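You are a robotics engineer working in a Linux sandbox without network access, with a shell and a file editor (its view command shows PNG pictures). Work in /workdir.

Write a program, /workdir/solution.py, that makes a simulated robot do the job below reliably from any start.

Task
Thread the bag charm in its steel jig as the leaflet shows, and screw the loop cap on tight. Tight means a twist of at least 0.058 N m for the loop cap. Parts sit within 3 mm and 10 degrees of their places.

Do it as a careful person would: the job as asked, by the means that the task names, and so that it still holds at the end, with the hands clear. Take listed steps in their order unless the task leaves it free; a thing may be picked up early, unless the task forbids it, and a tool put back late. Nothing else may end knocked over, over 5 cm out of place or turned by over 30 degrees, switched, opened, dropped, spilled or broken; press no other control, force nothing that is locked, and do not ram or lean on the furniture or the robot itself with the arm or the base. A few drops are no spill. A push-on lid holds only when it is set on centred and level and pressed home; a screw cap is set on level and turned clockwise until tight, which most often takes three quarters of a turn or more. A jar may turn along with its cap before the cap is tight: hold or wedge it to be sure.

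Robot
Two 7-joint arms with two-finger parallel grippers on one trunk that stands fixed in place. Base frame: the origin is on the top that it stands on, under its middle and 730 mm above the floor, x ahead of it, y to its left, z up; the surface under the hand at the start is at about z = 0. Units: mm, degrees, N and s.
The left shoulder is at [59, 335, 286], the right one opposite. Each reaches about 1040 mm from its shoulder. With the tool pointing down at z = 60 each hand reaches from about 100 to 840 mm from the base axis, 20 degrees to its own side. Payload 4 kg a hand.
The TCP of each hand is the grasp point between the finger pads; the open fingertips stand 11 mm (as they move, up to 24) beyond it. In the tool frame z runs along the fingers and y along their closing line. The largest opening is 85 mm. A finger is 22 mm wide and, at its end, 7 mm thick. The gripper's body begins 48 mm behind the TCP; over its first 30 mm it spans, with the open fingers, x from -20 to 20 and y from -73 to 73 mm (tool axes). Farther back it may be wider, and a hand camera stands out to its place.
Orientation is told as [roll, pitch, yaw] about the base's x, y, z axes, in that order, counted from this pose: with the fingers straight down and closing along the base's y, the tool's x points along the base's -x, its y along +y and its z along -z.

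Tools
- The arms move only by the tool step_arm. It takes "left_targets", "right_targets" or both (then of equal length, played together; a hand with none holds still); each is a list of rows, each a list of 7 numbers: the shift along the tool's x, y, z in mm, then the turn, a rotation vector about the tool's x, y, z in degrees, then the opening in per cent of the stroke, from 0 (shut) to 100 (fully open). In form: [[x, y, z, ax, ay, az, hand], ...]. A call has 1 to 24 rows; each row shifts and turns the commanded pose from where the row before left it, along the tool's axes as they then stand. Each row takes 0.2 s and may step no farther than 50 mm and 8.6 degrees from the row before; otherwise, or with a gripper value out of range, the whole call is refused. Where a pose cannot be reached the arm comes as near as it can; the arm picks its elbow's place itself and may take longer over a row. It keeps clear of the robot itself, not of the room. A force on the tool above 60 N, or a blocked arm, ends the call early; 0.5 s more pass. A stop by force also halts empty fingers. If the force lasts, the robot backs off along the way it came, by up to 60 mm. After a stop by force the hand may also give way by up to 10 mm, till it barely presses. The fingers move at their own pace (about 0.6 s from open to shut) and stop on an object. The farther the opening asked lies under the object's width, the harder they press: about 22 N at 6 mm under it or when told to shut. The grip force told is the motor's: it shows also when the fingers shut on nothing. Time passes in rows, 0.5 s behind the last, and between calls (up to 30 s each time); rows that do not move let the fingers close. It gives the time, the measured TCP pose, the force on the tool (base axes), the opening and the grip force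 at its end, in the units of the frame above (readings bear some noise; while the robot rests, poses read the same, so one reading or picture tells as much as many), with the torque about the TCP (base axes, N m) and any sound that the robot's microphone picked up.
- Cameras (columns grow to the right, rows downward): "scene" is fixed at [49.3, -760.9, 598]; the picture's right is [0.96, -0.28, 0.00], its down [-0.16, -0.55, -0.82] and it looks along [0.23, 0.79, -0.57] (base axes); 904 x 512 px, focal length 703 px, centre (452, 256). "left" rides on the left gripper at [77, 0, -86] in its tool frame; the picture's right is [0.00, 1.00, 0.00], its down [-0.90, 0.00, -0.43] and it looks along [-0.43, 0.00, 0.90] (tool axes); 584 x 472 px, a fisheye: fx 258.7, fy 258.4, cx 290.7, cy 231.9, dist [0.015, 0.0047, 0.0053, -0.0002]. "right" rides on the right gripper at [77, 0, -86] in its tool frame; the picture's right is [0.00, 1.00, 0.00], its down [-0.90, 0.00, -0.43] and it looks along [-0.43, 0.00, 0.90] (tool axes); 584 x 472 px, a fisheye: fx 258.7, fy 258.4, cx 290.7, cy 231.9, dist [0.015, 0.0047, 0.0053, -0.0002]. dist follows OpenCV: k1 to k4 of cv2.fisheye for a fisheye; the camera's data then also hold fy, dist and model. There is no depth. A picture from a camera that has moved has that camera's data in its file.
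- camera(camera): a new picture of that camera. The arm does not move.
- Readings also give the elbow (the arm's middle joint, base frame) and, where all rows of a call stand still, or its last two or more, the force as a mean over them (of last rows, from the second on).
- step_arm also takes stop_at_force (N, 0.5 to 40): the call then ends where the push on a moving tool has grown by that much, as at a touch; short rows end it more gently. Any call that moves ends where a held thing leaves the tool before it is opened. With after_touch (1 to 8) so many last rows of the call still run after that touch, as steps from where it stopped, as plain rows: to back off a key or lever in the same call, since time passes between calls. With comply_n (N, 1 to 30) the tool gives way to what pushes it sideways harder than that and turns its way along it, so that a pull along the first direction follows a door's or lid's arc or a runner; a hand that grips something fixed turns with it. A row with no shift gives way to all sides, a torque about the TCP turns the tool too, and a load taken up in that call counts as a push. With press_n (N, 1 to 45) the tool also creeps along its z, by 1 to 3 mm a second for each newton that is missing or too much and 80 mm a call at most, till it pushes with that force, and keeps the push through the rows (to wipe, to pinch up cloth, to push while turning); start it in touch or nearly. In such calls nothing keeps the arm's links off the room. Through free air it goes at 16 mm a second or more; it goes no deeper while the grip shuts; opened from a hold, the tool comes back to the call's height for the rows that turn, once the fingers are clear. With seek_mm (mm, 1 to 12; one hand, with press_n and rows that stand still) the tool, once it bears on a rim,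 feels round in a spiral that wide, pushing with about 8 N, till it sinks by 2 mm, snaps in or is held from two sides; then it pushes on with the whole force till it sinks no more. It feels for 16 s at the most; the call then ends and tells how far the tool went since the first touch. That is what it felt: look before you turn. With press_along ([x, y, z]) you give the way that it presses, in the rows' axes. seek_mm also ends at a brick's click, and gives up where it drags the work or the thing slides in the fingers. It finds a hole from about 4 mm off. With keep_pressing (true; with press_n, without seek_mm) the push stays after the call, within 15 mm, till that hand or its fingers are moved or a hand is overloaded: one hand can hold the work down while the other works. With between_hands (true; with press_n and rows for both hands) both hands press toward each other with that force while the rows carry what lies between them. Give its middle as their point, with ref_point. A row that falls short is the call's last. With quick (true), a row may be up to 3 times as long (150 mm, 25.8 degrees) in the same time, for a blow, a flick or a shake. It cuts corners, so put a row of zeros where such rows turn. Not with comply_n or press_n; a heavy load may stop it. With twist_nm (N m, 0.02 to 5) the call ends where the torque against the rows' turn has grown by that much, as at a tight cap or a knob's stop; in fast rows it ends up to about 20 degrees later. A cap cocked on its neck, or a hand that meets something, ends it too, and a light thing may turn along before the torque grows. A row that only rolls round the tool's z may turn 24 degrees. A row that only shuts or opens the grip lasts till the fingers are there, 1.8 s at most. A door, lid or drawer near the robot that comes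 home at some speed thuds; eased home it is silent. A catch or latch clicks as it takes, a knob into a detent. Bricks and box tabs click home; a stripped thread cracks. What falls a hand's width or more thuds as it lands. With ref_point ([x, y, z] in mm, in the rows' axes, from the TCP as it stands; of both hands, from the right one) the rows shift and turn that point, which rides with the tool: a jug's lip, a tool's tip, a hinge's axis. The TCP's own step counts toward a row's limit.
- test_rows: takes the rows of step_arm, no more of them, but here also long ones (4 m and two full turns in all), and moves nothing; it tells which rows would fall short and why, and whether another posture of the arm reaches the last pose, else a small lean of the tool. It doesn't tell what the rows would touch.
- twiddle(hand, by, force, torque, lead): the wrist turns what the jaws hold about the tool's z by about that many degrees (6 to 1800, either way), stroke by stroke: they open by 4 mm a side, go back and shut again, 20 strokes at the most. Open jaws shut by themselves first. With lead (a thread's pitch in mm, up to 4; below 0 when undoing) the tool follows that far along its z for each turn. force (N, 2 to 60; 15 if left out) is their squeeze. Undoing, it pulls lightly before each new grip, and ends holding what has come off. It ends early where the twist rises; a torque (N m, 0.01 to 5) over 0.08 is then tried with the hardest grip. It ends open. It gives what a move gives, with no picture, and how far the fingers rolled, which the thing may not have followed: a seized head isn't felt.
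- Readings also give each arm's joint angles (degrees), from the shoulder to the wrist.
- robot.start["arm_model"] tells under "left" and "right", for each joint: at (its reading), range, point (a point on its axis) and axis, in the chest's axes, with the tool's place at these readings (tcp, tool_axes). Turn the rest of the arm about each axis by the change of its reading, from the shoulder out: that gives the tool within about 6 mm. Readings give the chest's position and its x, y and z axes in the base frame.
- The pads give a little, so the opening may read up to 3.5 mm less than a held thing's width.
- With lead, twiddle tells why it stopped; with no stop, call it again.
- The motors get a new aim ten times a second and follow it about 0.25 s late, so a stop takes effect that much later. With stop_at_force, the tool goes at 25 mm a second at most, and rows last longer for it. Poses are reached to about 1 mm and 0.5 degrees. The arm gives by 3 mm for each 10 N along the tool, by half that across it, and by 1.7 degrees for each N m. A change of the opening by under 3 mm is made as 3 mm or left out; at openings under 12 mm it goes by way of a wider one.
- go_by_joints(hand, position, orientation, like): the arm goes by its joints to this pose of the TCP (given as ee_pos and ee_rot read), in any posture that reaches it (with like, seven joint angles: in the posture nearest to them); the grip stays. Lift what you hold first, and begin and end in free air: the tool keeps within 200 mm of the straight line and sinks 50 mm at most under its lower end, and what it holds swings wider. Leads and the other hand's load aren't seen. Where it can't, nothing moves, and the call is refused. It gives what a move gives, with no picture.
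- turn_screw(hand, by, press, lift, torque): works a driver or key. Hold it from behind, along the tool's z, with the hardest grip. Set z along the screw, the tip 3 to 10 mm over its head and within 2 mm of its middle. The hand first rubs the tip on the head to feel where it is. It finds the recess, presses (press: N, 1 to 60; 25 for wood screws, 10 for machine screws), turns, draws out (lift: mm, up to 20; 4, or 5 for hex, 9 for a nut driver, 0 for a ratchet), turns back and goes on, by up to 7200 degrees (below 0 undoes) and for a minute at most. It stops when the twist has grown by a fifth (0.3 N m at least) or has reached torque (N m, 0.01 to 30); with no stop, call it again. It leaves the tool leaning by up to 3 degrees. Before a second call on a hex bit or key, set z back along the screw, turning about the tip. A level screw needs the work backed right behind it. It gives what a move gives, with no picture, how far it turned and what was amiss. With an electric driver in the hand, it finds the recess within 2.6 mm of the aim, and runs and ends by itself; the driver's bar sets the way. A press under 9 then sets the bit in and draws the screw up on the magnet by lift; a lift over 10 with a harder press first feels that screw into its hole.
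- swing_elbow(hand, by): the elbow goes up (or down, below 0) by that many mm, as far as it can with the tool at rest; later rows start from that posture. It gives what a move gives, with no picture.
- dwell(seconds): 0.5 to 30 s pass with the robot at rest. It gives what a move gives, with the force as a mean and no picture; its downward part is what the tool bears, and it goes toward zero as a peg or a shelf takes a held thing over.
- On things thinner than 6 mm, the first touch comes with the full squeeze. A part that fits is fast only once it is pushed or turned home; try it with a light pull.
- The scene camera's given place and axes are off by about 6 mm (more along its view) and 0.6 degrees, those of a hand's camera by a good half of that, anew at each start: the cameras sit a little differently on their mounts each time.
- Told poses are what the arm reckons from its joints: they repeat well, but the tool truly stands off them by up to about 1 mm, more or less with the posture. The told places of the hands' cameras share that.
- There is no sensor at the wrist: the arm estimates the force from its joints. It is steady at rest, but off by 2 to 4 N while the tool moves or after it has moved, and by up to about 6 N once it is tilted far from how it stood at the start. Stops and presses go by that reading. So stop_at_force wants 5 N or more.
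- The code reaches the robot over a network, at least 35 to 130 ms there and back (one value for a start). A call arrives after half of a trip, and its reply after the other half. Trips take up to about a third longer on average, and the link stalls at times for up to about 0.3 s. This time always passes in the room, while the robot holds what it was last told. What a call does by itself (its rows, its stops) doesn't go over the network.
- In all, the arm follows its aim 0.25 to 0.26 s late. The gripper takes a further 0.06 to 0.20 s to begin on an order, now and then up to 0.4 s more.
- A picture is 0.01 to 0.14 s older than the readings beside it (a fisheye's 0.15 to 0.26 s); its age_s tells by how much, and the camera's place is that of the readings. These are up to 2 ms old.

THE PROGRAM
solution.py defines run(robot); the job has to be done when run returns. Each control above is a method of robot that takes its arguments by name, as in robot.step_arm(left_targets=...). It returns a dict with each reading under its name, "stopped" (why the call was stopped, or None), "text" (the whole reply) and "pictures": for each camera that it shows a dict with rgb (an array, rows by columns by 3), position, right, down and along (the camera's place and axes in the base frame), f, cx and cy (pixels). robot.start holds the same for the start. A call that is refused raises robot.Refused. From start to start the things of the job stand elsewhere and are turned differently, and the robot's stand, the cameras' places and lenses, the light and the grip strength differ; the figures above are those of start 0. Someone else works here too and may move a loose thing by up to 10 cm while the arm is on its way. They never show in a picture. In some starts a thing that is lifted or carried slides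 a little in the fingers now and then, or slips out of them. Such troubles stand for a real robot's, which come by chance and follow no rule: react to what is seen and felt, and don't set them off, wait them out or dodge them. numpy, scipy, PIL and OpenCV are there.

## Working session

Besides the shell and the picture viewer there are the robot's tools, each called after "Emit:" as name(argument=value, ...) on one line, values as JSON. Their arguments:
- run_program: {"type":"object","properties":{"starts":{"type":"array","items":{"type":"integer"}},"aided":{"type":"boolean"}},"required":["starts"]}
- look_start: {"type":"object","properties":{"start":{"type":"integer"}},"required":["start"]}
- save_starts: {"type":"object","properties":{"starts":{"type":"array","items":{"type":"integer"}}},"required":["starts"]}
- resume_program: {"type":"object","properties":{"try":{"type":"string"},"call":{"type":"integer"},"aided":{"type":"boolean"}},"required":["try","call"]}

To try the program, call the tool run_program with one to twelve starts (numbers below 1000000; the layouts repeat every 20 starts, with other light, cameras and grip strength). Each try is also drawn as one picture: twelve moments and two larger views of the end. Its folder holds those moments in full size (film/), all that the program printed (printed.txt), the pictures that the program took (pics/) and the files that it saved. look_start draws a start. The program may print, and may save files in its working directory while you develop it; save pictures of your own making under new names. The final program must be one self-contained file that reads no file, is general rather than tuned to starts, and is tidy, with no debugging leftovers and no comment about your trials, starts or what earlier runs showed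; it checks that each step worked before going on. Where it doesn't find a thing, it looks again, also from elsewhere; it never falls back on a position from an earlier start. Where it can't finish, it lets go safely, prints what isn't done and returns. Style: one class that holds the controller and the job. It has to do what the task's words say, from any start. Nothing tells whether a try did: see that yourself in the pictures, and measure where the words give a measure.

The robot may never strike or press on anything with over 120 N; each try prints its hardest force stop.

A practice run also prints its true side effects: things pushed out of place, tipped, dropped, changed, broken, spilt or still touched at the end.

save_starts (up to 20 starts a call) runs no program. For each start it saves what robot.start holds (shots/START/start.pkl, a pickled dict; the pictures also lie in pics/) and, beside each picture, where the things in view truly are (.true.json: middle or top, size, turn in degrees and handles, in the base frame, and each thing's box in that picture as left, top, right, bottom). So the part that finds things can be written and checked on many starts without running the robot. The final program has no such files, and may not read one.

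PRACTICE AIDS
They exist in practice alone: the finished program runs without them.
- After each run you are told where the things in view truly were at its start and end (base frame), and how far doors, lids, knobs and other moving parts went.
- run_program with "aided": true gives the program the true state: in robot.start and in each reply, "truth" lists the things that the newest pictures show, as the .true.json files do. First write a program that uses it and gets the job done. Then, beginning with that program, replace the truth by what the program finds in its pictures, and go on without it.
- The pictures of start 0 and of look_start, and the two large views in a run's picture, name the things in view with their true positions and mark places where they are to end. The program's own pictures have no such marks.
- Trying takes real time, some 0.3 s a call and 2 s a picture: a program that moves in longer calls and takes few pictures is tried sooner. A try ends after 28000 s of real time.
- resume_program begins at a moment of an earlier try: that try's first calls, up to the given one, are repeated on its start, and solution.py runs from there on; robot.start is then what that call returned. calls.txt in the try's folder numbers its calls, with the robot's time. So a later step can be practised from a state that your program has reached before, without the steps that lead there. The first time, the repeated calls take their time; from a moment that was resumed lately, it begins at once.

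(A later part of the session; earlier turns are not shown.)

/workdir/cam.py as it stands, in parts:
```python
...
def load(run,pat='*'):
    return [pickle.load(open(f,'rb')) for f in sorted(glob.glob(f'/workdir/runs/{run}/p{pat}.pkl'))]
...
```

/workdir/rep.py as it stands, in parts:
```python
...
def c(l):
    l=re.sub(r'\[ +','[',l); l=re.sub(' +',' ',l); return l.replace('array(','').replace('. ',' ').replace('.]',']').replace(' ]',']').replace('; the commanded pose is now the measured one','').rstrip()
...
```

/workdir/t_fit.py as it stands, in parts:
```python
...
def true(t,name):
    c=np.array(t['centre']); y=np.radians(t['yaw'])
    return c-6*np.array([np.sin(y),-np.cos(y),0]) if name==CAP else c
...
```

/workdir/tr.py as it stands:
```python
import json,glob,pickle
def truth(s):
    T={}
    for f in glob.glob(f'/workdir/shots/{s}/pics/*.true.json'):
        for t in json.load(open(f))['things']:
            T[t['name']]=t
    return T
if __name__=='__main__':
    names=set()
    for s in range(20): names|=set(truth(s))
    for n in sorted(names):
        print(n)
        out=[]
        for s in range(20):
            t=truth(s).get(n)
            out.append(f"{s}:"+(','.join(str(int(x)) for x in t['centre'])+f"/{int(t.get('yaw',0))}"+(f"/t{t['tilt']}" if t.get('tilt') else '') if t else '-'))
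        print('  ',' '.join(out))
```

```bash
cd /workdir && cat src/dev.py mk.sh mk_exp.py o2.py rep.py sh.py; ls runs | tail -20; ls runs/018* | head -60; df -h . | tail -1
```

```text
import contextlib, pickle, time, traceback


class Spy:
    def __init__(self, robot):
        self.r = robot; self.start = robot.start; self.Refused = robot.Refused; self.T = {}; self.n = 0; self.fresh = set()
        self.upd(robot.start)

    def upd(self, r):
        self.fresh = {t['name'] for t in r.get('truth') or []}
        for t in r.get('truth') or []: self.T[t['name']] = t

    def __getattr__(self, k):
        def call(**kw):
            r = getattr(self.r, k)(**kw); self.n += 1; self.upd(r)
            if k == 'camera': self.pic = r
            st = r.get('stopped')
            if st and 'as much as was asked' not in st: print('   STOP', self.n, k, st[:120])
            if r.get('heard'): print('   HEARD', self.n, r['heard'])
            if k == 'twiddle' and st: print('   twiddle', self.n, [l for l in r['text'].splitlines() if not l.startswith(('left', 'right', 'chest', 'time'))], r[kw['hand'] + '_joint angles'])
            return r
        return call


class Dev(CharmJob):
    KEEP = True

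    def log(self, *a):
        print('%d %.0f' % (self.robot.n, self.state['time_s']), *a)

    def tr(self, name):
        t = self.robot.T.get(name)
        if not t: return None, ''
        c = np.array(t['centre']); y = np.radians(t['yaw'])
        if name == CAP: c = c - 6 * (np.array([np.sin(y), -np.cos(y), 0]) if t['tilt'] > 45 else Z)
        return c, '%sT yaw %d tilt %d' % ('' if name in self.robot.fresh else 'old', t['yaw'], t['tilt'])

    def desc(self, name, f):
        c, s = self.tr(name)
        return '%s m %.2f tilt %.0f yaw %.0f err %s %s' % (f.pos, getattr(f, 'mark', 0), np.degrees(np.arccos(np.clip(f.axes[2, 2], -1, 1))), heading(f.axes[:, 0]), None if c is None else f.pos - c, s)

    def snap(self, hand):
        v = super().snap(hand); v.n = self.robot.n
        if self.KEEP:
            r = self.robot.pic; d = dict(r['pictures'][hand]); d['truth'] = r.get('truth'); d['cam'] = hand
            d['tag'] = [f.name for f in traceback.extract_stack() if f.name not in ('snap', 'look', '<listcomp>', 'wrapped')][-1]
            d['last'] = {k: x for k, x in self.state.items() if k not in ('pictures', 'truth')}
            d['job'] = {k: (vars(x) if isinstance(x, Record) else x) for k, x in vars(self).items() if k in ('lens', 'board', 'jig', 'bar', 'leaflet', 'table_hue', 'threaded', 'equations', 'aim', 'opening')}
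            d['rgb'] = cv2.imencode('.png', np.asarray(d['rgb']))[1]
            pickle.dump(d, open(f'p{v.n:04d}_{d["tag"]}.pkl', 'wb'))
        return v

    def survey(self):
        super().survey(); self.log('survey board', self.board.pos, 'jig', self.jig.pos, '%.2f' % self.jig.mark, [self.lens[h][6:8] for h in HANDS])

    def fit_part(self, name, views, near):
        f = super().fit_part(name, views, near); self.log('  fit', name, [v.n for v in views], self.desc(name, f)); return f

    def shows(self, name, views, found):
        ok = super().shows(name, views, found)
        self.log('  shows', traceback.extract_stack()[-2].name, ok, 'col %.2f' % found.alike, self.desc(name, found) if len(views) == 1 or not ok else ''); return ok

    def fit_bar(self, views, foot):
        f = super().fit_bar(views, foot); c, s = self.tr(BAR)
        self.log('  bar tip', (f.axes[:, 2] * 127)[:2], 'm %.2f' % f.mark, 'jig', self.jig.pos[:2], '%.1f' % heading(self.jig.axes[:, 0]), '%.2f' % self.jig.mark, c, s); return f

    def plan_pick(self, *a):
        t = time.time(); g = super().plan_pick(*a)
        self.log('  plan %.1f' % g.cost, *((g.hand, 'seat', g.seat, 'z', g.axes[:, 2], 'gap', g.gap) if np.isfinite(g.cost) else ()), '%.1fs' % (time.time() - t)); return g

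    def fit_held(self, name, views, held):
        f = super().fit_held(name, views, held); c, s = self.tr(name); p, A = self.pose(views[0].hand)
        self.log('  held', held.pos, '->', f.pos, 'turn', Rotation.from_matrix(f.axes @ held.axes.T).as_rotvec(degrees=True), 'm %.2f' % f.mark, 'true', None if c is None else (c - p) @ A, s)
        if self.KEEP: pickle.dump((name, [v.n for v in views], vars(held)), open(f'h{views[0].n:04d}.pkl', 'wb'))
        return f

    def feel_in(self, hand, pos, *a):
        self.pecks = []; self.peck_at = pos
        try: super().feel_in(hand, pos, *a)
        finally: self.log('  pecks', *self.pecks); self.pecks = None

    pecks = None

    def keep_hold(self, hand):
        if self.pecks is not None: self.pecks.append(self.pose(hand)[0] - self.peck_at)
        super().keep_hold(hand)

    def set_down(self, hand, name, *a):
        super().set_down(hand, name, *a); self.log('  SETDOWN', self.tr(name), self.aim[hand][1][:, 2])

    def see_cap(self, hand):
        r = super().see_cap(hand); self.log('  cap yaw %.0f lean %.1f' % r, self.tr(CAP), 'jig', self.jig.pos, self.tr('beading jig')); return r

    def refit(self, name, views, *a, **k):
        f = super().refit(name, views, *a, **k)
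        if traceback.extract_stack()[-2].name == 'pick': self.log('  hover', self.desc(name, f))
        return f

    def feel(self, hand):
        r = super().feel(hand); self.log('  feel', hand, r[:3], r[5], self.gap(hand), self.pose(hand)[0]); return r

    def thread(self, name):
        self.log('==', name); super().thread(name)

    def tighten_cap(self):
        self.log('== tighten', self.tr(CAP)); super().tighten_cap(); self.log('tight', self.tr(CAP))


def run(robot):
    np.set_printoptions(precision=1, suppress=True, linewidth=250)
    with open('log.txt', 'w', buffering=1) as f, contextlib.redirect_stdout(f):
        j = Dev(Spy(robot)); t = time.process_time()
        try: j.work()
        except Exception: traceback.print_exc(file=f)
        j.log('END cpu %.0f' % (time.process_time() - t))
cd /workdir; cat src/[0-4]*.py src/dev.py > solution.py; python3 -m py_compile solution.py
import sys,glob,pickle,base64
run,call=sys.argv[1],int(sys.argv[2])
fs=[f for f in sorted(glob.glob(f'runs/{run}/p[0-9]*.pkl')) if int(f.split('/p')[-1][:4])<=call]
d=pickle.load(open(fs[-1],'rb'))['job']
src=''.join(open(f).read() for f in sorted(glob.glob('src/[0-4]*.py')))+open('src/dev.py').read()+'\n'+open('src/am.py').read()
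src+=f'''
STATE={base64.b64encode(pickle.dumps(d))!r}
def run(robot):
    import base64
    np.set_printoptions(precision=1, suppress=True, linewidth=250)
    with open('log.txt','w',buffering=1) as f, contextlib.redirect_stdout(f):
        robot.start=dict(robot.dwell(seconds=0.5)); robot.start['arm_model']=AM
        j=Dev(Spy(robot)); j.robot.n={call}+1
        for k,x in pickle.loads(base64.b64decode(STATE)).items():
            if k not in ('aim','opening'): setattr(j,k,Record(**x) if k in ('board','jig','bar','leaflet') and x else x)
        j.opening={{h:(0.0 if j.state[h+'_grasp_force']>8 else min(j.gap(h),STROKE)) for h in HANDS}}
        j.lay_out_map()
        try: exp(j,j.robot)
        except Exception: traceback.print_exc(file=f)
def show(j,tag,h=None):
    T=j.robot.T
    j.log(tag,*[(n[:4],T[n]['centre'],T[n]['yaw'],T[n]['tilt']) for n in ('beading jig','charm bar','loop cap') if n in j.robot.fresh],*((j.pose(h)[0],j.state[h+'_ft_force'],j.state[h+'_ft_torque'][2],j.joints(h).round()) if h else ()))
'''+sys.stdin.read()
open('solution.py','w').write(src)
import os,glob,pickle,numpy as np,cv2,sys,time
np.set_printoptions(precision=2,suppress=True,linewidth=220)
open('/workdir/_off.py','w').write(''.join(open(f).read() for f in sorted(glob.glob('/workdir/src/[0-4]*.py'))))
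from _off import *
from cam import tile
class Replay:
    start=pickle.load(open('/workdir/shots/0/start.pkl','rb'))
    def dwell(s,seconds): return s.d['last']
    def camera(s,camera): return {'pictures':{camera:s.d}}
def files(run,pat='*'): return sorted(glob.glob(f'/workdir/runs/{run}/p[0-9]*_{pat}.pkl'))
def num(f): return int(os.path.basename(f)[1:5])
def at(run,n):
    return [f for f in files(run) if num(f)<=n][-1]
def view(j,f):
    d=pickle.load(open(f,'rb')); d['rgb']=cv2.imdecode(d['rgb'],1); j.robot.d=d
    v=j.snap(d['cam']); v.tag=d['tag']; v.rgb=d['rgb'][...,::-1].copy(); v.T={t['name']:t for t in d['truth'] or []}; v.n=num(f); v.d=d; return v
def job(run,n):
    j=CharmJob(Replay()); d=pickle.load(open(at(run,n),'rb'))
    for k,x in d['job'].items(): setattr(j,k,Record(**x) if k in ('board','jig','bar','leaflet') and x else x)
    j.state=d['last']
    if j.jig:
        j.lay_out_map(); j.remember(view(j,at(run,n)))
    return j
def get(run,*ns):
    j=job(run,ns[-1]); return j,[view(j,at(run,n)) for n in ns]
def crop(j,v,at,size=60,k=4,name=None,f=None):
    m=j.project(v,np.asarray(at,float)); u,w=int(m[0])-size//2,int(m[1])-size//2
    im=cv2.getRectSubPix(v.rgb,(size,size),(u+size/2-.5,w+size/2-.5)); im=cv2.resize((255*(im/255)**.75).astype(np.uint8),None,fx=k,fy=k,interpolation=cv2.INTER_CUBIC)
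    if f is not None:
        o=j.outline(name); s=unit((v.eye-f.pos-f.axes@o[:,:3].mean(0))@f.axes); e,wt=j.evidence(o,v,f.pos[None],f.axes[None],behind_fingers=False)
        P=f.pos+(o[:,:3]+unit(np.cross(o[:,3:6],s))*o[:,12:13])@f.axes.T
        for q,a in zip((j.project(v,P)-[u,w]+.5)*k-.5,wt[0]):
            if a>0.3 and 0<=q.min() and q.max()<size*k-1: im[int(round(q[1])),int(round(q[0]))]=(0,255,0)
    cv2.putText(im,str(v.n),(2,12),0,0.45,(0,255,255))
    return im
import sys,re,glob
def c(l):
    l=re.sub(r'\[ +','[',l); l=re.sub(' +',' ',l); return l.replace('array(','').replace('. ',' ').replace('.]',']').replace(' ]',']').replace('; the commanded pose is now the measured one','').rstrip()
for d in sorted(glob.glob(f'runs/{sys.argv[1]}*'),key=lambda d:int(d.split('start')[1])):
    L=open(d+'/log.txt').read().splitlines(); print('#',d[5:],c(L[-1])); last=None; n=0
    for l in L[:-1]:
        keep=not re.match(r'\d+ \d+ ',l) and 'twiddle' not in l and 'STOP' not in l or 'SETDOWN' in l or ('pecks' in l and l.count('[')>2) or 'shows seated False' in l
        if keep:
            l=c(l)
            if 'pecks' in l: l=l[:l.index('pecks')]+'pecks x%d last %s'%(l.count('['),l[l.rindex('['):])
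            if l!=last and n<int(sys.argv[2] if sys.argv[2:] else 12): print('   ',l[:150]); n+=1
            last=l
import sys,re
for l in sys.stdin:
    l=re.sub(r'\[ +','[',l); l=re.sub(' +',' ',l); l=l.replace('array(','').replace('. ',' ').replace('.]',']').replace(' ]',']')
    print(l.rstrip()[:int(sys.argv[1]) if sys.argv[1:] else 200])
009_start1
010_start1
011_start1
012_start1
013_start6
014_start0
014_start1
015_start0
016_start0
017_start0
018_start1
018_start10
018_start2
018_start3
018_start4
018_start5
018_start6
018_start7
018_start8
018_start9
runs/018_start1:
calls.txt
film
film.png
h0081.pkl
h0114.pkl
h0157.pkl
h0213.pkl
h0267.pkl
h0300.pkl
h0497.pkl
log.txt
p0004_survey.pkl
p0006_survey.pkl
p0009_look_around.pkl
p0012_look_around.pkl
p0015_look_around.pkl
p0018_look_around.pkl
p0022_look_around.pkl
p0025_look_around.pkl
p0028_look_around.pkl
p0031_look_around.pkl
p0035_sight_bar.pkl
p0038_sight_bar.pkl
p0042_sight_bar.pkl
p0045_sight_bar.pkl
p0057_stand_bar.pkl
p0062_look_closely.pkl
p0066_look_closely.pkl
p0069_look_closely.pkl
p0073_pick.pkl
p0081_sight_bar.pkl
p0084_sight_bar.pkl
p0092_seated.pkl
p0096_look_closely.pkl
p0099_look_closely.pkl
p0102_look_closely.pkl
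p0106_pick.pkl
p0114_sight_bar.pkl
p0117_sight_bar.pkl
p0125_seated.pkl
p0130_look_closely.pkl
p0133_look_closely.pkl
p0136_look_closely.pkl
p0140_look_closely.pkl
p0143_look_closely.pkl
p0146_look_closely.pkl
p0150_pick.pkl
p0157_sight_bar.pkl
p0160_sight_bar.pkl
p0168_seated.pkl
p0173_look_closely.pkl
p0178_look_closely.pkl
p0182_look_closely.pkl
p0188_look_closely.pkl
p0193_look_closely.pkl
p0198_look_closely.pkl
p0205_pick.pkl
p0213_sight_bar.pkl
p0216_sight_bar.pkl
/dev/vda        252G  3.4G   78G   5% /
```

```bash
cd /workdir && python3 rep.py 018 14; python3 - <<'E'
import json,glob,numpy as np
np.set_printoptions(precision=0,suppress=True)
for s in range(20):
    T={}
    for f in glob.glob(f'shots/{s}/pics/*.true.json'):
        d=json.load(open(f)); 
        for t in (d if isinstance(d,list) else d.get('things',d.get('truth'))): T[t['name']]=t
    if s==0: print(list(T), T['loop cap'])
    b=[t for n,t in T.items() if 'board' in n][0]; c=np.array(b['centre']); y=np.radians(b['yaw']); R=np.array([[np.cos(y),-np.sin(y)],[np.sin(y),np.cos(y)]])
    print(s,'B',c[:2],round(b['yaw']),*['%s%s y%d t%d'%(n[:3],np.r_[(np.array(t['centre'])-c)[:2]@R,t['centre'][2]],t['yaw']-b['yaw'],t['tilt']) for n,t in T.items() if any(k in n for k in ('wood','alum','copp','brass','pink','teal','cap')) and 'board' not in n])
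E
```

```text
# 018_start1 584 1425 END cpu 64
    pink bead: no clear way for the right arm
    341 795 SETDOWN ([203.1, -250 , 7]), 'T yaw -179 tilt 90') [-0.4 0 -0.9]
    368 856 SETDOWN ([254., 224., 7]), 'T yaw 0 tilt 90') [-0 0.1 -1]
    394 914 SETDOWN ([206.9, -239 , 7]), 'T yaw 1 tilt 90') [-0.5 -0.1 -0.8]
    421 963 SETDOWN ([254., 211., 7]), 'T yaw 180 tilt 90') [-0.1 0 -1]
    447 1019 SETDOWN ([216., -240., 7]), 'T yaw 0 tilt 90') [-0.3 0 -0.9]
    474 1072 SETDOWN ([258 , 209.8, 7]), 'T yaw 150 tilt 90') [-0.1 -0.1 -1]
    The charm is threaded and its cap is tight.
# 018_start2 378 874 END cpu 32
    The charm is threaded and its cap is tight.
# 018_start3 182 431 END cpu 29
    aluminium cube: there is no room for the fingers
    Not done: the aluminium cube could not be threaded On the bar: wooden bead.
# 018_start4 463 1016 END cpu 54
    wooden bead: it no longer lies where it was seen
    aluminium cube: it no longer lies where it was seen
    237 518 SETDOWN ([356., -240., 7]), 'T yaw 0 tilt 90') [0 -0 -1]
    brass cube: the part has slipped from the fingers
    294 634 SETDOWN ([356., -241., 7]), 'oldT yaw 180 tilt 180') [0 0 -1]
    320 682 SETDOWN ([356., 210., 8]), 'oldT yaw 180 tilt 180') [-0 0 -1]
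    346 741 SETDOWN ([326., -240., 7]), 'oldT yaw -30 tilt 180') [-0.1 0.1 -1]
    372 792 SETDOWN ([356., 211., 8]), 'oldT yaw 90 tilt 179') [0 0 -1]
     HEARD 392 thud
    brass cube: the right arm was stopped on its way (stopped (right hand): the held thing left the tool)
    460 1008 SETDOWN ([356., 211., 7]), 'T yaw 90 tilt 180') [-0 0 -1]
    Not done: the brass cube could not be threaded On the bar: wooden bead, aluminium cube, copper cube.
# 018_start5 369 791 END cpu 47
    loop cap: there is no room for the fingers
    Not done: the loop cap could not be threaded On the bar: wooden bead, aluminium cube, copper cube, brass cube, pink bead, teal bead.
# 018_start6 427 997 END cpu 34
    358 725 pecks x11 last [2.7 0.7 -6.1]
    The charm is threaded and its cap is tight.
# 018_start7 213 499 END cpu 34
    aluminium cube: there is no room for the fingers
    Not done: the aluminium cube could not be threaded On the bar: wooden bead.
# 018_start8 207 499 END cpu 32
    aluminium cube: there is no room for the fingers
    Not done: the aluminium cube could not be threaded On the bar: wooden bead.
# 018_start9 423 1060 END cpu 36
    The charm is threaded and its cap is tight.
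# 018_start10 848 1847 END cpu 90
    94 204 shows seated False col 0.01 [335.3 41.1 65] m 0.74 tilt 0 yaw 1 err [297.3 -130.9 56] T yaw -3 tilt 98
    wooden bead: it is not on the bar
    186 461 SETDOWN ([326., -187., 9]), 'T yaw 24 tilt 82') [-0.1 -0.1 -1]
    brass cube: the part has slipped from the fingers
    580 1244 pecks x12 last [2.2 2.2 -0]
    loop cap: the left arm was stopped on its way (stopped (left hand): the held thing left the tool)
     HEARD 583 thud
    loop cap: the fingers have not closed on it squarely
    782 1674 shows seated False col 0.00 [333.9 40 150] m 0.04 tilt 0 yaw -37 err [68.3 41.1 131] T yaw -111 tilt 89
    loop cap: it is not on the bar
    loop cap: the part has slipped from the fingers
    Not done: the loop cap could not be threaded On the bar: wooden bead, aluminium cube, copper cube, brass cube, pink bead, teal bead.
['charm bar', 'wooden bead', 'aluminium cube', 'copper cube', 'brass cube', 'pink bead', 'teal bead', 'loop cap', 'leaflet', 'white bead', 'blue cloth', 'black work board', 'beading jig', 'purple bead'] {'name': 'loop cap', 'centre': [294.0, 60.0, 16.0], 'size': [16.0, 14.0, 26.0], 'yaw': 34.0, 'tilt': 90, 'foot_top_z': [8.0, 24.0], 'box': [165, 11, 189, 31]}
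0 B [356.  -9.] -90 woo[293.   5.   8.] y22 t0 alu[ -53. -129.    7.] y-16 t0 cop[ -29. -172.    7.] y-29 t0 bra[ 145. -188.    7.] y77 t0 pin[-19.  57.  14.] y-68 t0 tea[  76. -154.    8.] y-61 t0 loo[-69. -62.  16.] y124 t90
1 B [256.  -9.] -90 woo[-102. -164.    8.] y42 t0 alu[-235.  -70.    7.] y224 t0 cop[-177.   10.   16.] y-34 t0 bra[  18. -164.    7.] y168 t0 pin[ 217. -200.    5.] y123 t0 tea[-126. -211.    8.] y-22 t0 loo[-78.  36.  16.] y22 t90
2 B [306.  91.] -90 woo[231. -26.   9.] y-87 t66 alu[-262.  -13.    7.] y86 t0 cop[ 150. -128.    7.] y15 t90 bra[  -5. -193.    7.] y75 t0 pin[-282.  -55.    5.] y81 t0 tea[-177.  -25.   17.] y10 t0 loo[-10.  56.  16.] y194 t90
3 B [356.  -9.] -90 woo[  -0. -183.    8.] y181 t0 alu[200. -58.   7.] y-24 t90 cop[ 123. -249.    7.] y-14 t0 bra[ -80. -155.    7.] y243 t0 pin[184.  37.  14.] y179 t0 tea[-238.  -86.    8.] y28 t0 loo[-72.  85.  16.] y-75 t90
4 B [356.  -9.] -90 woo[-183. -119.    9.] y126 t68 alu[ 60. -82.  16.] y256 t0 cop[  83. -152.    7.] y165 t0 bra[-140. -123.    7.] y-80 t90 pin[-108.  -22.   14.] y-82 t0 tea[164. 152.   8.] y186 t0 loo[118.  28.  16.] y10 t90
5 B [306.  41.] -90 woo[  63. -148.    8.] y214 t0 alu[-252.  -54.    7.] y131 t0 cop[-2. 67. 16.] y-46 t0 bra[173.  79.  16.] y27 t0 pin[-157. -203.    5.] y106 t0 tea[ -20. -197.    8.] y68 t0 loo[ 207. -101.    7.] y182 t90
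6 B [256.  41.] -90 woo[ 7. 73. 17.] y-39 t0 alu[ 153. -189.    7.] y81 t0 cop[-264.  -36.    7.] y19 t0 bra[ -44. -178.    7.] y-58 t0 pin[-196.   91.   10.] y-69 t54 tea[100.  20.  17.] y-61 t0 loo[180.  68.  16.] y121 t90
7 B [206.  41.] -90 woo[242. 105.   8.] y162 t0 alu[ -36. -125.    7.] y-27 t0 cop[ 132. -103.   16.] y160 t0 bra[ -1. -87.  16.] y32 t0 pin[-219.  -74.    5.] y188 t0 tea[147.  78.  17.] y-51 t0 loo[-33.  68.  16.] y89 t90
8 B [206.  41.] -90 woo[ -10. -105.   17.] y41 t0 alu[-205.  -61.    7.] y225 t0 cop[ -51. -172.    7.] y-66 t0 bra[256. -45.   7.] y134 t0 pin[-216.  -10.    5.] y-18 t0 tea[-118.  -81.   17.] y193 t0 loo[ 214. -142.    7.] y71 t90
9 B [206. -59.] -90 woo[-66.  40.  17.] y-26 t0 alu[-185.   36.   16.] y224 t0 cop[269. -31.   7.] y140 t0 bra[-29.  81.  16.] y-87 t0 pin[-259.   96.    5.] y265 t0 tea[ 11. 119.   8.] y173 t50 loo[195. 114.   7.] y270 t90
10 B [356.  41.] -90 woo[-10.  96.  17.] y183 t0 alu[ -89. -141.    7.] y40 t0 cop[ 228. -112.    7.] y-29 t0 bra[160.  68.  16.] y35 t0 pin[49. 58. 14.] y150 t0 tea[-119.   18.   17.] y44 t0 loo[-153.  -96.   16.] y73 t90
11 B [306.  41.] -90 woo[120.  59.  17.] y7 t0 alu[-130. -194.    7.] y-53 t0 cop[-169.  -31.   16.] y-4 t0 bra[-38.  54.  16.] y262 t0 pin[ 8. 81. 14.] y-50 t0 tea[76. 56. 17.] y147 t0 loo[-105. -132.    7.] y-27 t90
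12 B [256.  91.] -90 woo[241. -35.   8.] y101 t0 alu[ -25. -100.   16.] y-80 t0 cop[188. -33.  16.] y-8 t0 bra[73. 59. 16.] y-89 t0 pin[-124. -100.   14.] y106 t0 tea[-155.  -40.   17.] y34 t0 loo[206.  69.   7.] y102 t90
13 B [306. -59.] -90 woo[-237.   56.    8.] y26 t0 alu[-208.  -25.    7.] y125 t90 cop[  99. -136.    7.] y92 t0 bra[86. 42. 16.] y164 t0 pin[184. 117.   9.] y22 t43 tea[-102.   38.   17.] y-68 t0 loo[-165. -107.   16.] y-49 t90
14 B [206.  41.] -90 woo[134.  91.  17.] y230 t0 alu[ -71. -154.    7.] y163 t0 cop[-12. 109.  16.] y-68 t0 bra[-114.  105.   16.] y226 t0 pin[  50. -103.   14.] y-19 t0 tea[96. 12. 17.] y-40 t0 loo[-174.  131.    7.] y100 t90
15 B [256. -59.] -90 woo[ 120. -150.    8.] y162 t0 alu[19. 73. 16.] y-81 t0 cop[-176.  -30.   16.] y241 t0 bra[-126.  -68.   16.] y178 t0 pin[-249. -109.    5.] y58 t0 tea[83. 19. 17.] y136 t0 loo[-40. -72.  16.] y-5 t90
16 B [256.  -9.] -90 woo[266. -31.   8.] y-55 t0 alu[-253.  -41.    7.] y-75 t0 cop[-174.  100.   16.] y51 t0 bra[136.  37.  16.] y92 t0 pin[-216. -130.    5.] y17 t0 tea[233.  35.   8.] y122 t0 loo[204. -79.   7.] y-59 t90
17 B [306.  41.] -90 woo[ 225. -148.    8.] y-47 t0 alu[-105. -202.    7.] y5 t0 cop[97. 45. 16.] y189 t0 bra[276.  20.   7.] y249 t0 pin[ 13. -92.  14.] y-51 t0 tea[ -66. -199.    8.] y178 t0 loo[ -83. -134.    7.] y264 t90
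18 B [256. -59.] -90 woo[-121. -128.    8.] y42 t0 alu[ -30. -157.    7.] y31 t0 cop[-249.  130.    7.] y145 t0 bra[-6. 92. 16.] y52 t0 pin[-67.   4.  14.] y127 t0 tea[ 32. -94.  17.] y207 t0 loo[ 122. -149.    7.] y150 t90
19 B [306.  41.] -90 woo[  91. -136.    8.] y-83 t0 alu[124. -15.  16.] y-1 t0 cop[-80. 134.   7.] y263 t0 bra[146.  32.  16.] y240 t0 pin[-287.   53.    5.] y108 t0 tea[-168.  -95.   17.] y250 t0 loo[-69. -62.  16.] y139 t90
```

View /workdir/runs/018_start2/film.png

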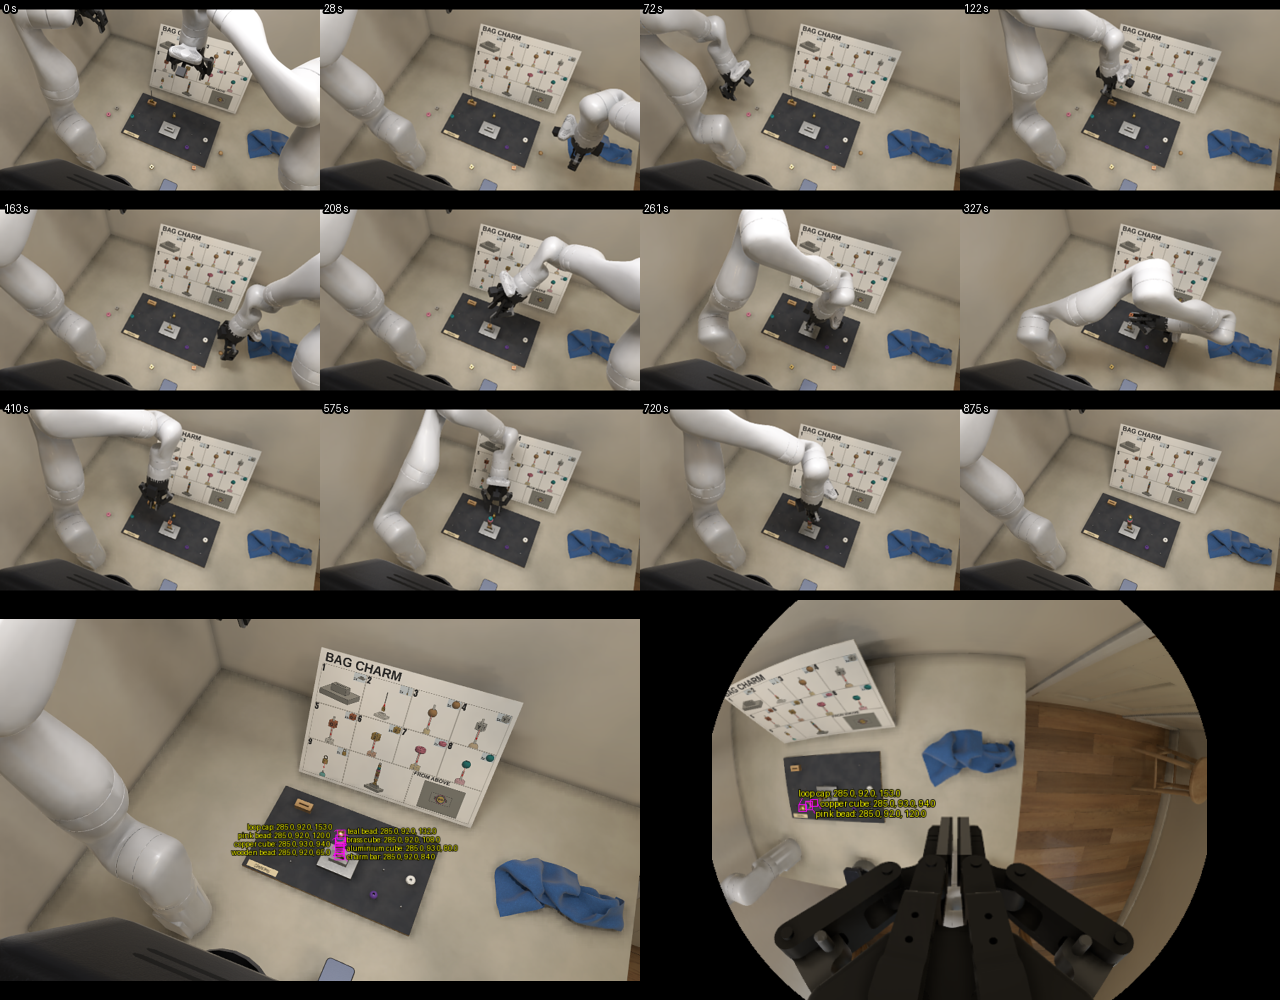

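```bash
cd /workdir && for s in 1 2 6 9; do echo "# $s"; sed -n '/== tighten/,$p' runs/018_start$s/log.txt | grep -v twiddle | python3 sh.py 135; done
```

```text
# 1
508 1139 == tighten ([235., -9., 150]), 'T yaw -36 tilt 0')
536 1331 cap yaw -55 lean 1.0 ([236., -9., 147]), 'T yaw -52 tilt 0') jig [234.9 -8.7 0] ([236., -9., 23]), 'T yaw -90 tilt 0')
542 1347 feel left [-0.5 -0.5 1.4] 0.07 2.4 [266.4 27.2 53.6]
544 1353 feel left [0.2 -0.4 2.8] -0.15 2.4 [266.8 28.1 41.8]
546 1357 feel left [1.4 0.8 7.8] -0.02 2.8 [268.3 28.6 40.2]
548 1360 feel left [0.8 1.2 13.8] -0.06 3.1 [268.5 28.5 40]
550 1364 feel left [0.7 1.4 16.3] -0.06 3.1 [268.5 28.5 40]
552 1367 feel left [-0.4 -0.6 16] -0.04 3.1 [268.6 28.5 39.9]
559 1378 feel right [1.1 -0.6 -0.1] 0.22 3.8 [235.1 -9.2 179]
561 1383 feel right [0.8 0.3 0.3] 0.14 3.8 [235.1 -8.9 179]
563 1386 feel right [0.8 -0.2 0] 0.15 4.5 [235.2 -8.9 179]
565 1390 feel right [0.5 -0.4 0.5] 0.24 4.5 [235.3 -8.9 179]
567 1393 feel right [-0.2 0.3 0.2] 0.16 4.5 [235.5 -8.9 179]
569 1396 feel right [1.6 0.7 0.6] 0.27 4.5 [235.5 -8.9 178.9]
571 1400 feel right [1.3 0.6 0.1] 0.39 4.5 [235.5 -8.9 178.9]
583 1421 cap yaw -3 lean -0.1 ([235., -9., 147]), 'T yaw -145 tilt 0') jig [235.5 -9.5 0] ([236., -9., 23]), 'T yaw -91 tilt 0')
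583 1421 tight ([235., -9., 147]), 'T yaw -145 tilt 0')
The charm is threaded and its cap is tight.
584 1425 END cpu 64
# 2
308 606 == tighten ([285., 91., 150]), 'T yaw 149 tilt 0')
336 794 cap yaw -38 lean -0.2 ([286., 91., 147]), 'T yaw 142 tilt 0') jig [285.5 92 0] ([286., 91., 23]), 'T yaw -90 tilt 0')
342 812 feel right [-1.5 0 1.3] 0.04 2.8 [314.8 53.7 53.3]
344 818 feel right [-1.5 -0.2 4.4] 0.05 2.5 [315.5 52.8 42.2]
346 822 feel right [0.6 -3.5 7.9] 0.03 3.2 [317 52 39.9]
348 825 feel right [-0.6 -3.6 12.3] 0.02 3.5 [317.1 52 39.7]
350 828 feel right [-1.3 -1.1 13.6] 0.01 4.0 [317.1 52 39.6]
352 831 feel right [-1.3 -1.1 13.6] 0.0 4.0 [317.1 52 39.6]
354 834 feel right [-1.5 -1.5 15.7] 0.0 4.5 [317.2 52.1 39.5]
356 836 feel right [-0.6 0.7 15.2] -0.03 4.5 [317.1 51.9 39.5]
363 847 feel left [1.1 -0.5 1.4] 0.17 4.0 [285.6 92.3 179]
365 852 feel left [0.3 0 3.1] 0.18 5.5 [285.4 91.8 178.8]
377 871 cap yaw 103 lean 0.3 ([285., 92., 147]), 'T yaw 101 tilt 0') jig [285 92.1 0] ([285., 91., 23]), 'T yaw -90 tilt 0')
377 871 tight ([285., 92., 147]), 'T yaw 101 tilt 0')
The charm is threaded and its cap is tight.
378 874 END cpu 32
# 6
363 730 == tighten ([240., 41., 150]), 'T yaw -54 tilt 2')
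391 924 cap yaw -72 lean -0.1 ([237., 41., 147]), 'T yaw -55 tilt 1') jig [237.2 40.7 0] ([236., 41., 23]), 'T yaw -90 tilt 0')
397 943 feel right [0.2 -1.1 -0.6] 0.06 2.6 [265.6 2.2 53.7]
399 949 feel right [-0.9 -0.4 1.2] 0.12 2.3 [266.8 1.4 42.1]
401 953 feel right [0.5 -3.9 5.2] 0.12 2.6 [268.3 0.3 39.7]
403 956 feel right [1.1 -3 10] 0.09 3.6 [268.5 0.2 39.3]
405 959 feel right [0.4 -2.5 14.6] 0.09 4.0 [268.6 0.2 39.1]
412 970 feel left [0.1 0.5 -0.9] 0.08 4.0 [236.1 41.5 179.2]
414 975 feel left [-0.6 0.5 -0.6] 0.19 5.0 [235.7 41.4 179.2]
426 993 cap yaw -95 lean -0.4 ([236., 42., 147]), 'T yaw -101 tilt 0') jig [236 42.1 0] ([236., 42., 23]), 'T yaw -90 tilt 0')
426 993 tight ([236., 42., 147]), 'T yaw -101 tilt 0')
The charm is threaded and its cap is tight.
427 997 END cpu 34
# 9
355 788 == tighten ([186., -59., 150]), 'T yaw -44 tilt 0')
383 981 cap yaw 127 lean 0.4 ([186., -60., 147]), 'T yaw -52 tilt 0') jig [184.7 -59.5 0] ([186., -59., 23]), 'T yaw -90 tilt 0')
389 996 feel left [-2.3 2 2.3] 0.42 2.3 [208.8 -17.1 53.6]
391 1002 feel left [-2.6 1.6 2.6] 0.28 2.3 [209 -16.5 42.6]
393 1006 feel left [-1.4 5.8 10.8] 0.26 2.3 [210.1 -14.7 40.2]
395 1009 feel left [-0.9 4.2 13.2] 0.27 2.3 [210 -14.8 40.1]
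397 1012 feel left [-1.4 2.8 17.6] 0.31 2.9 [209.9 -14.7 40]
404 1024 feel right [1.6 4 0] -0.11 4.1 [184.9 -60 179.4]
406 1028 feel right [1.8 1.3 0.3] -0.11 4.1 [184.9 -59.9 179.4]
408 1032 feel right [0.6 2.1 0] -0.04 4.1 [185.3 -59.9 179.1]
410 1035 feel right [1 0.4 0] 0.06 4.3 [185.1 -59.8 179.1]
422 1056 cap yaw 76 lean 0.6 ([185., -61., 147]), 'T yaw -109 tilt 0') jig [184.8 -60.6 0] ([185., -60., 23]), 'T yaw -90 tilt 0')
422 1056 tight ([185., -61., 147]), 'T yaw -109 tilt 0')
The charm is threaded and its cap is tight.
423 1060 END cpu 36
```

```bash
cd /workdir && sed -n '/== pink/,/== tighten/p' runs/018_start1/log.txt | grep -v "shows\|fit brass\|hover" | python3 sh.py 150; cat fake.py | head -70
```

```text
224 500 == pink bead
240 553 fit pink bead [230, 235, 240] [55.6 -225.8 5] m 1.73 tilt 0 yaw -9 err [-0.4 0.2 0] T yaw 33 tilt 0
240 553 plan 4.2 right seat [7.4 0 22.4] z [-0.1 -0.5 -0.9] gap 36.0 0.5s
pink bead: no clear way for the right arm
255 601 fit pink bead [247, 252, 255] [55.9 -225.8 5] m 1.69 tilt 0 yaw 1 err [-0.1 0.2 0] T yaw 33 tilt 0
255 601 plan 4.4 right seat [7.4 0 22.4] z [-0.1 -0.5 -0.9] gap 36.0 0.5s
256 607 plan 1.8 left seat [5.2 0 22.2] z [-0.2 -0.2 -1] gap 36.0 0.7s
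271 637 bar tip [2.6 -0.5] m 0.99 jig [236.1 -8.2] 0.0 1.36 [238 -9 84] T yaw -90 tilt 2
271 637 held [5.3 0 22.2] -> [5.3 0 22.2] turn [0 0.9 -0] m 2.14 true [5.7 -0.6 22.7] T yaw -158 tilt 1
273 642 pecks [0 -0.1 -9.4]
278 648 == teal bead
287 673 fit teal bead [283, 287] [44.9 117.5 7.5] m 2.39 tilt 0 yaw 12 err [-0.1 0.5 -0.5] T yaw -112 tilt 0
287 673 plan 3.0 left seat [3.2 0 20.2] z [-0.2 0.2 -1] gap 33.0 0.8s
289 686 plan 0.0 right seat [0 0 18.3] z [0 0 -1] gap 33.0 0.9s
304 715 bar tip [0.1 -0] m 1.31 jig [236.5 -8.5] -0.1 1.36 [236 -9 84] T yaw -90 tilt 0
304 715 held [-0.4 -0 18.2] -> [-0.6 0 18.3] turn [0.8 0.8 -0.7] m 2.51 true [0.4 0.2 18.2] T yaw 46 tilt 0
306 720 pecks [0.4 -0 -9.2]
311 726 == loop cap
325 764 fit loop cap [316, 321, 325] [296.6 71.6 16] m 2.32 tilt 90 yaw -67 err [-1 0.4 0] T yaw -68 tilt 90
325 764 plan 12.1 left seat [0 0 18.8] z [0 -0 -1] gap 30.0 0.3s
326 769 plan 12.0 right seat [0 0 18.8] z [0 -0 -1] gap 30.0 0.2s
341 795 SETDOWN ([203.1, -250 , 7]), 'T yaw -179 tilt 90') [-0.4 0 -0.9]
351 819 fit loop cap [345, 348, 351] [202.6 -237.7 7] m 1.86 tilt 90 yaw -179 err [-0.5 12.3 0] T yaw -179 tilt 90
351 819 plan 14.8 right seat [5.9 0 20.9] z [0 -0.5 -0.9] gap 30.0 0.1s
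353 827 plan 12.4 left seat [-1.8 0 19.9] z [0 -0.1 -1] gap 30.0 0.2s
368 856 SETDOWN ([254., 224., 7]), 'T yaw 0 tilt 90') [-0 0.1 -1]
378 878 fit loop cap [372, 375, 378] [254.1 211.5 7] m 1.91 tilt 89 yaw -1 err [0.1 -12.5 0] T yaw 0 tilt 90
378 878 plan 14.5 left seat [3.6 0 20.6] z [0 0.3 -1] gap 30.0 0.2s
379 885 plan 12.6 right seat [-1.8 0 19.9] z [0 0.1 -1] gap 30.0 0.2s
394 914 SETDOWN ([206.9, -239 , 7]), 'T yaw 1 tilt 90') [-0.5 -0.1 -0.8]
405 928 fit loop cap [398, 401, 405] [206.6 -238.4 7] m 1.83 tilt 90 yaw -178 err [-0.3 0.6 0] T yaw 1 tilt 90
405 928 plan 15.7 right seat [5.9 0 20.9] z [0 -0.5 -0.9] gap 30.0 0.2s
406 935 plan 12.0 left seat [0 0 18.8] z [0 0 -1] gap 30.0 0.2s
421 963 SETDOWN ([254., 211., 7]), 'T yaw 180 tilt 90') [-0.1 0 -1]
431 985 fit loop cap [425, 428, 431] [254.1 210.7 7] m 1.84 tilt 89 yaw -3 err [0.1 -0.3 0] T yaw 180 tilt 90
431 985 plan 15.1 left seat [7 0 22] z [-0 0.5 -0.9] gap 30.0 0.2s
432 992 plan 12.5 right seat [0 0 18.8] z [0 0 -1] gap 30.0 0.2s
447 1019 SETDOWN ([216., -240., 7]), 'T yaw 0 tilt 90') [-0.3 0 -0.9]
457 1038 fit loop cap [451, 454, 457] [215.3 -239.4 7] m 1.85 tilt 90 yaw 1 err [-0.7 0.6 0] T yaw 0 tilt 90
457 1038 plan 14.6 right seat [5.9 0 20.9] z [0 -0.5 -0.9] gap 30.0 0.1s
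458 1044 plan 13.0 left seat [1.8 0 19.9] z [-0 0.1 -1] gap 30.0 0.1s
474 1072 SETDOWN ([258 , 209.8, 7]), 'T yaw 150 tilt 90') [-0.1 -0.1 -1]
484 1096 fit loop cap [478, 481, 484] [257.3 209.7 7] m 1.86 tilt 89 yaw 151 err [-0.7 -0.1 0] T yaw 150 tilt 90
484 1096 plan 6.9 left seat [5.9 0 20.9] z [-0.2 -0.4 -0.9] gap 30.0 0.2s
485 1103 plan 6.3 left seat [7.3 0 20.3] z [-0.3 -0.6 -0.7] gap 30.0 0.2s
501 1130 bar tip [0.4 0.2] m 1.72 jig [234.9 -8.7] -0.2 1.40 [236 -9 84] T yaw -90 tilt 0
501 1130 held [7.3 0 20.2] -> [7.5 0 20.2] turn [0 5.5 0] m 2.07 true [7.3 -0.5 18.8] T yaw -36 tilt 1
503 1135 pecks [-0.3 0.1 -6.6]
508 1139 == tighten ([235., -9., 150]), 'T yaw -36 tilt 0')
import numpy as np, pickle, sys, time, os
from tr import truth
class Fake:
    class Refused(Exception): pass
    def __init__(s,i):
        s.start=pickle.load(open(f'/workdir/shots/{i}/start.pkl','rb')); s.start['truth']=list(truth(i).values()); s.st=dict(s.start); s.calls=0
    def go_by_joints(s,hand,position,orientation,like):
        s.st=dict(s.st); s.st[hand+'_ee_pos']=position; s.st[hand+'_ee_rot']=orientation; s.st['time_s']+=abs(np.array(like)-s.st[hand+'_joint angles']).max()/22+1; s.st[hand+'_joint angles']=like; s.calls+=1; return s.st
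    def step_arm(s,**k):
        import solution as S
        s.st=dict(s.st); s.calls+=1
        for h in S.HANDS:
            if h+'_targets' in k:
                s.job.state=s.st; p,R=s.job.pose(h)
                for r in k[h+'_targets']: p=p+R@r[:3]; R=R@S.turn(np.array(r[3:6]),1.0)
                s.st[h+'_ee_pos']=p.tolist(); s.st[h+'_ee_rot']=S.Rotation.from_matrix(R@S.DOWN).as_euler('xyz',degrees=True).tolist(); s.st[h+'_finger_gap']=r[6]*.85
                s.st[h+'_joint angles']=s.job.postures(h,p,R)[0][0].tolist()
        return s.st
```

```bash
cd /workdir && grep -h twiddle runs/018_start{1,2,6,9}/log.txt | cut -c1-420; ls runs/018_start1 | grep -v pkl; cat runs/018_start1/printed.txt | head; for d in runs/00[89]* runs/01[0-7]*; do echo "$d: $(grep -c twiddle $d/calls.txt) $(grep twiddle $d/calls.txt | sed 's/.*twiddle//' | sort | uniq -c | cut -c1-110| head -4 | tr '\n' ';')"; done
```

```text
   STOP 533 twiddle the twist at the wrist rose to the torque asked for
   twiddle 533 ['fingers rolled: 97.0', 'strokes: 3', 'stopped: the twist at the wrist rose to the torque asked for'] [63.7, 17.9, 3.3, 113.7, -1.7, 48.4, -14.2]
   STOP 333 twiddle the twist at the wrist rose to the torque asked for
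   twiddle 333 ['fingers rolled: 73.0', 'strokes: 3', 'stopped: the twist at the wrist rose to the torque asked for'] [32.0, 14.8, -17.4, 119.4, 6.1, 46.4, -47.0]
   STOP 388 twiddle the twist at the wrist rose to the torque asked for
   twiddle 388 ['fingers rolled: 98.0', 'strokes: 3', 'stopped: the twist at the wrist rose to the torque asked for'] [52.5, 15.3, -6.8, 118.1, 2.1, 46.4, -102.7]
   STOP 380 twiddle the twist at the wrist rose to the torque asked for
   twiddle 380 ['fingers rolled: 73.0', 'strokes: 3', 'stopped: the twist at the wrist rose to the torque asked for'] [72.1, 9.9, 8.4, 125.3, -2.3, 44.4, -69.9]
calls.txt
film
film.png
log.txt
pics
printed.txt
solution.py
runs/008_start1: 12      12 ;
runs/009_start1: 12      12 ;
runs/010_start1: 12      12 ;
runs/011_start1: 20      20 ;
runs/012_start1: 16      16 ;
runs/013_start6: 0 
runs/014_start0: 2       2 ;
runs/014_start1: 0 
runs/015_start0: 19      19 ;
runs/016_start0: 11      11 ;
runs/017_start0: 11      11 ;
```

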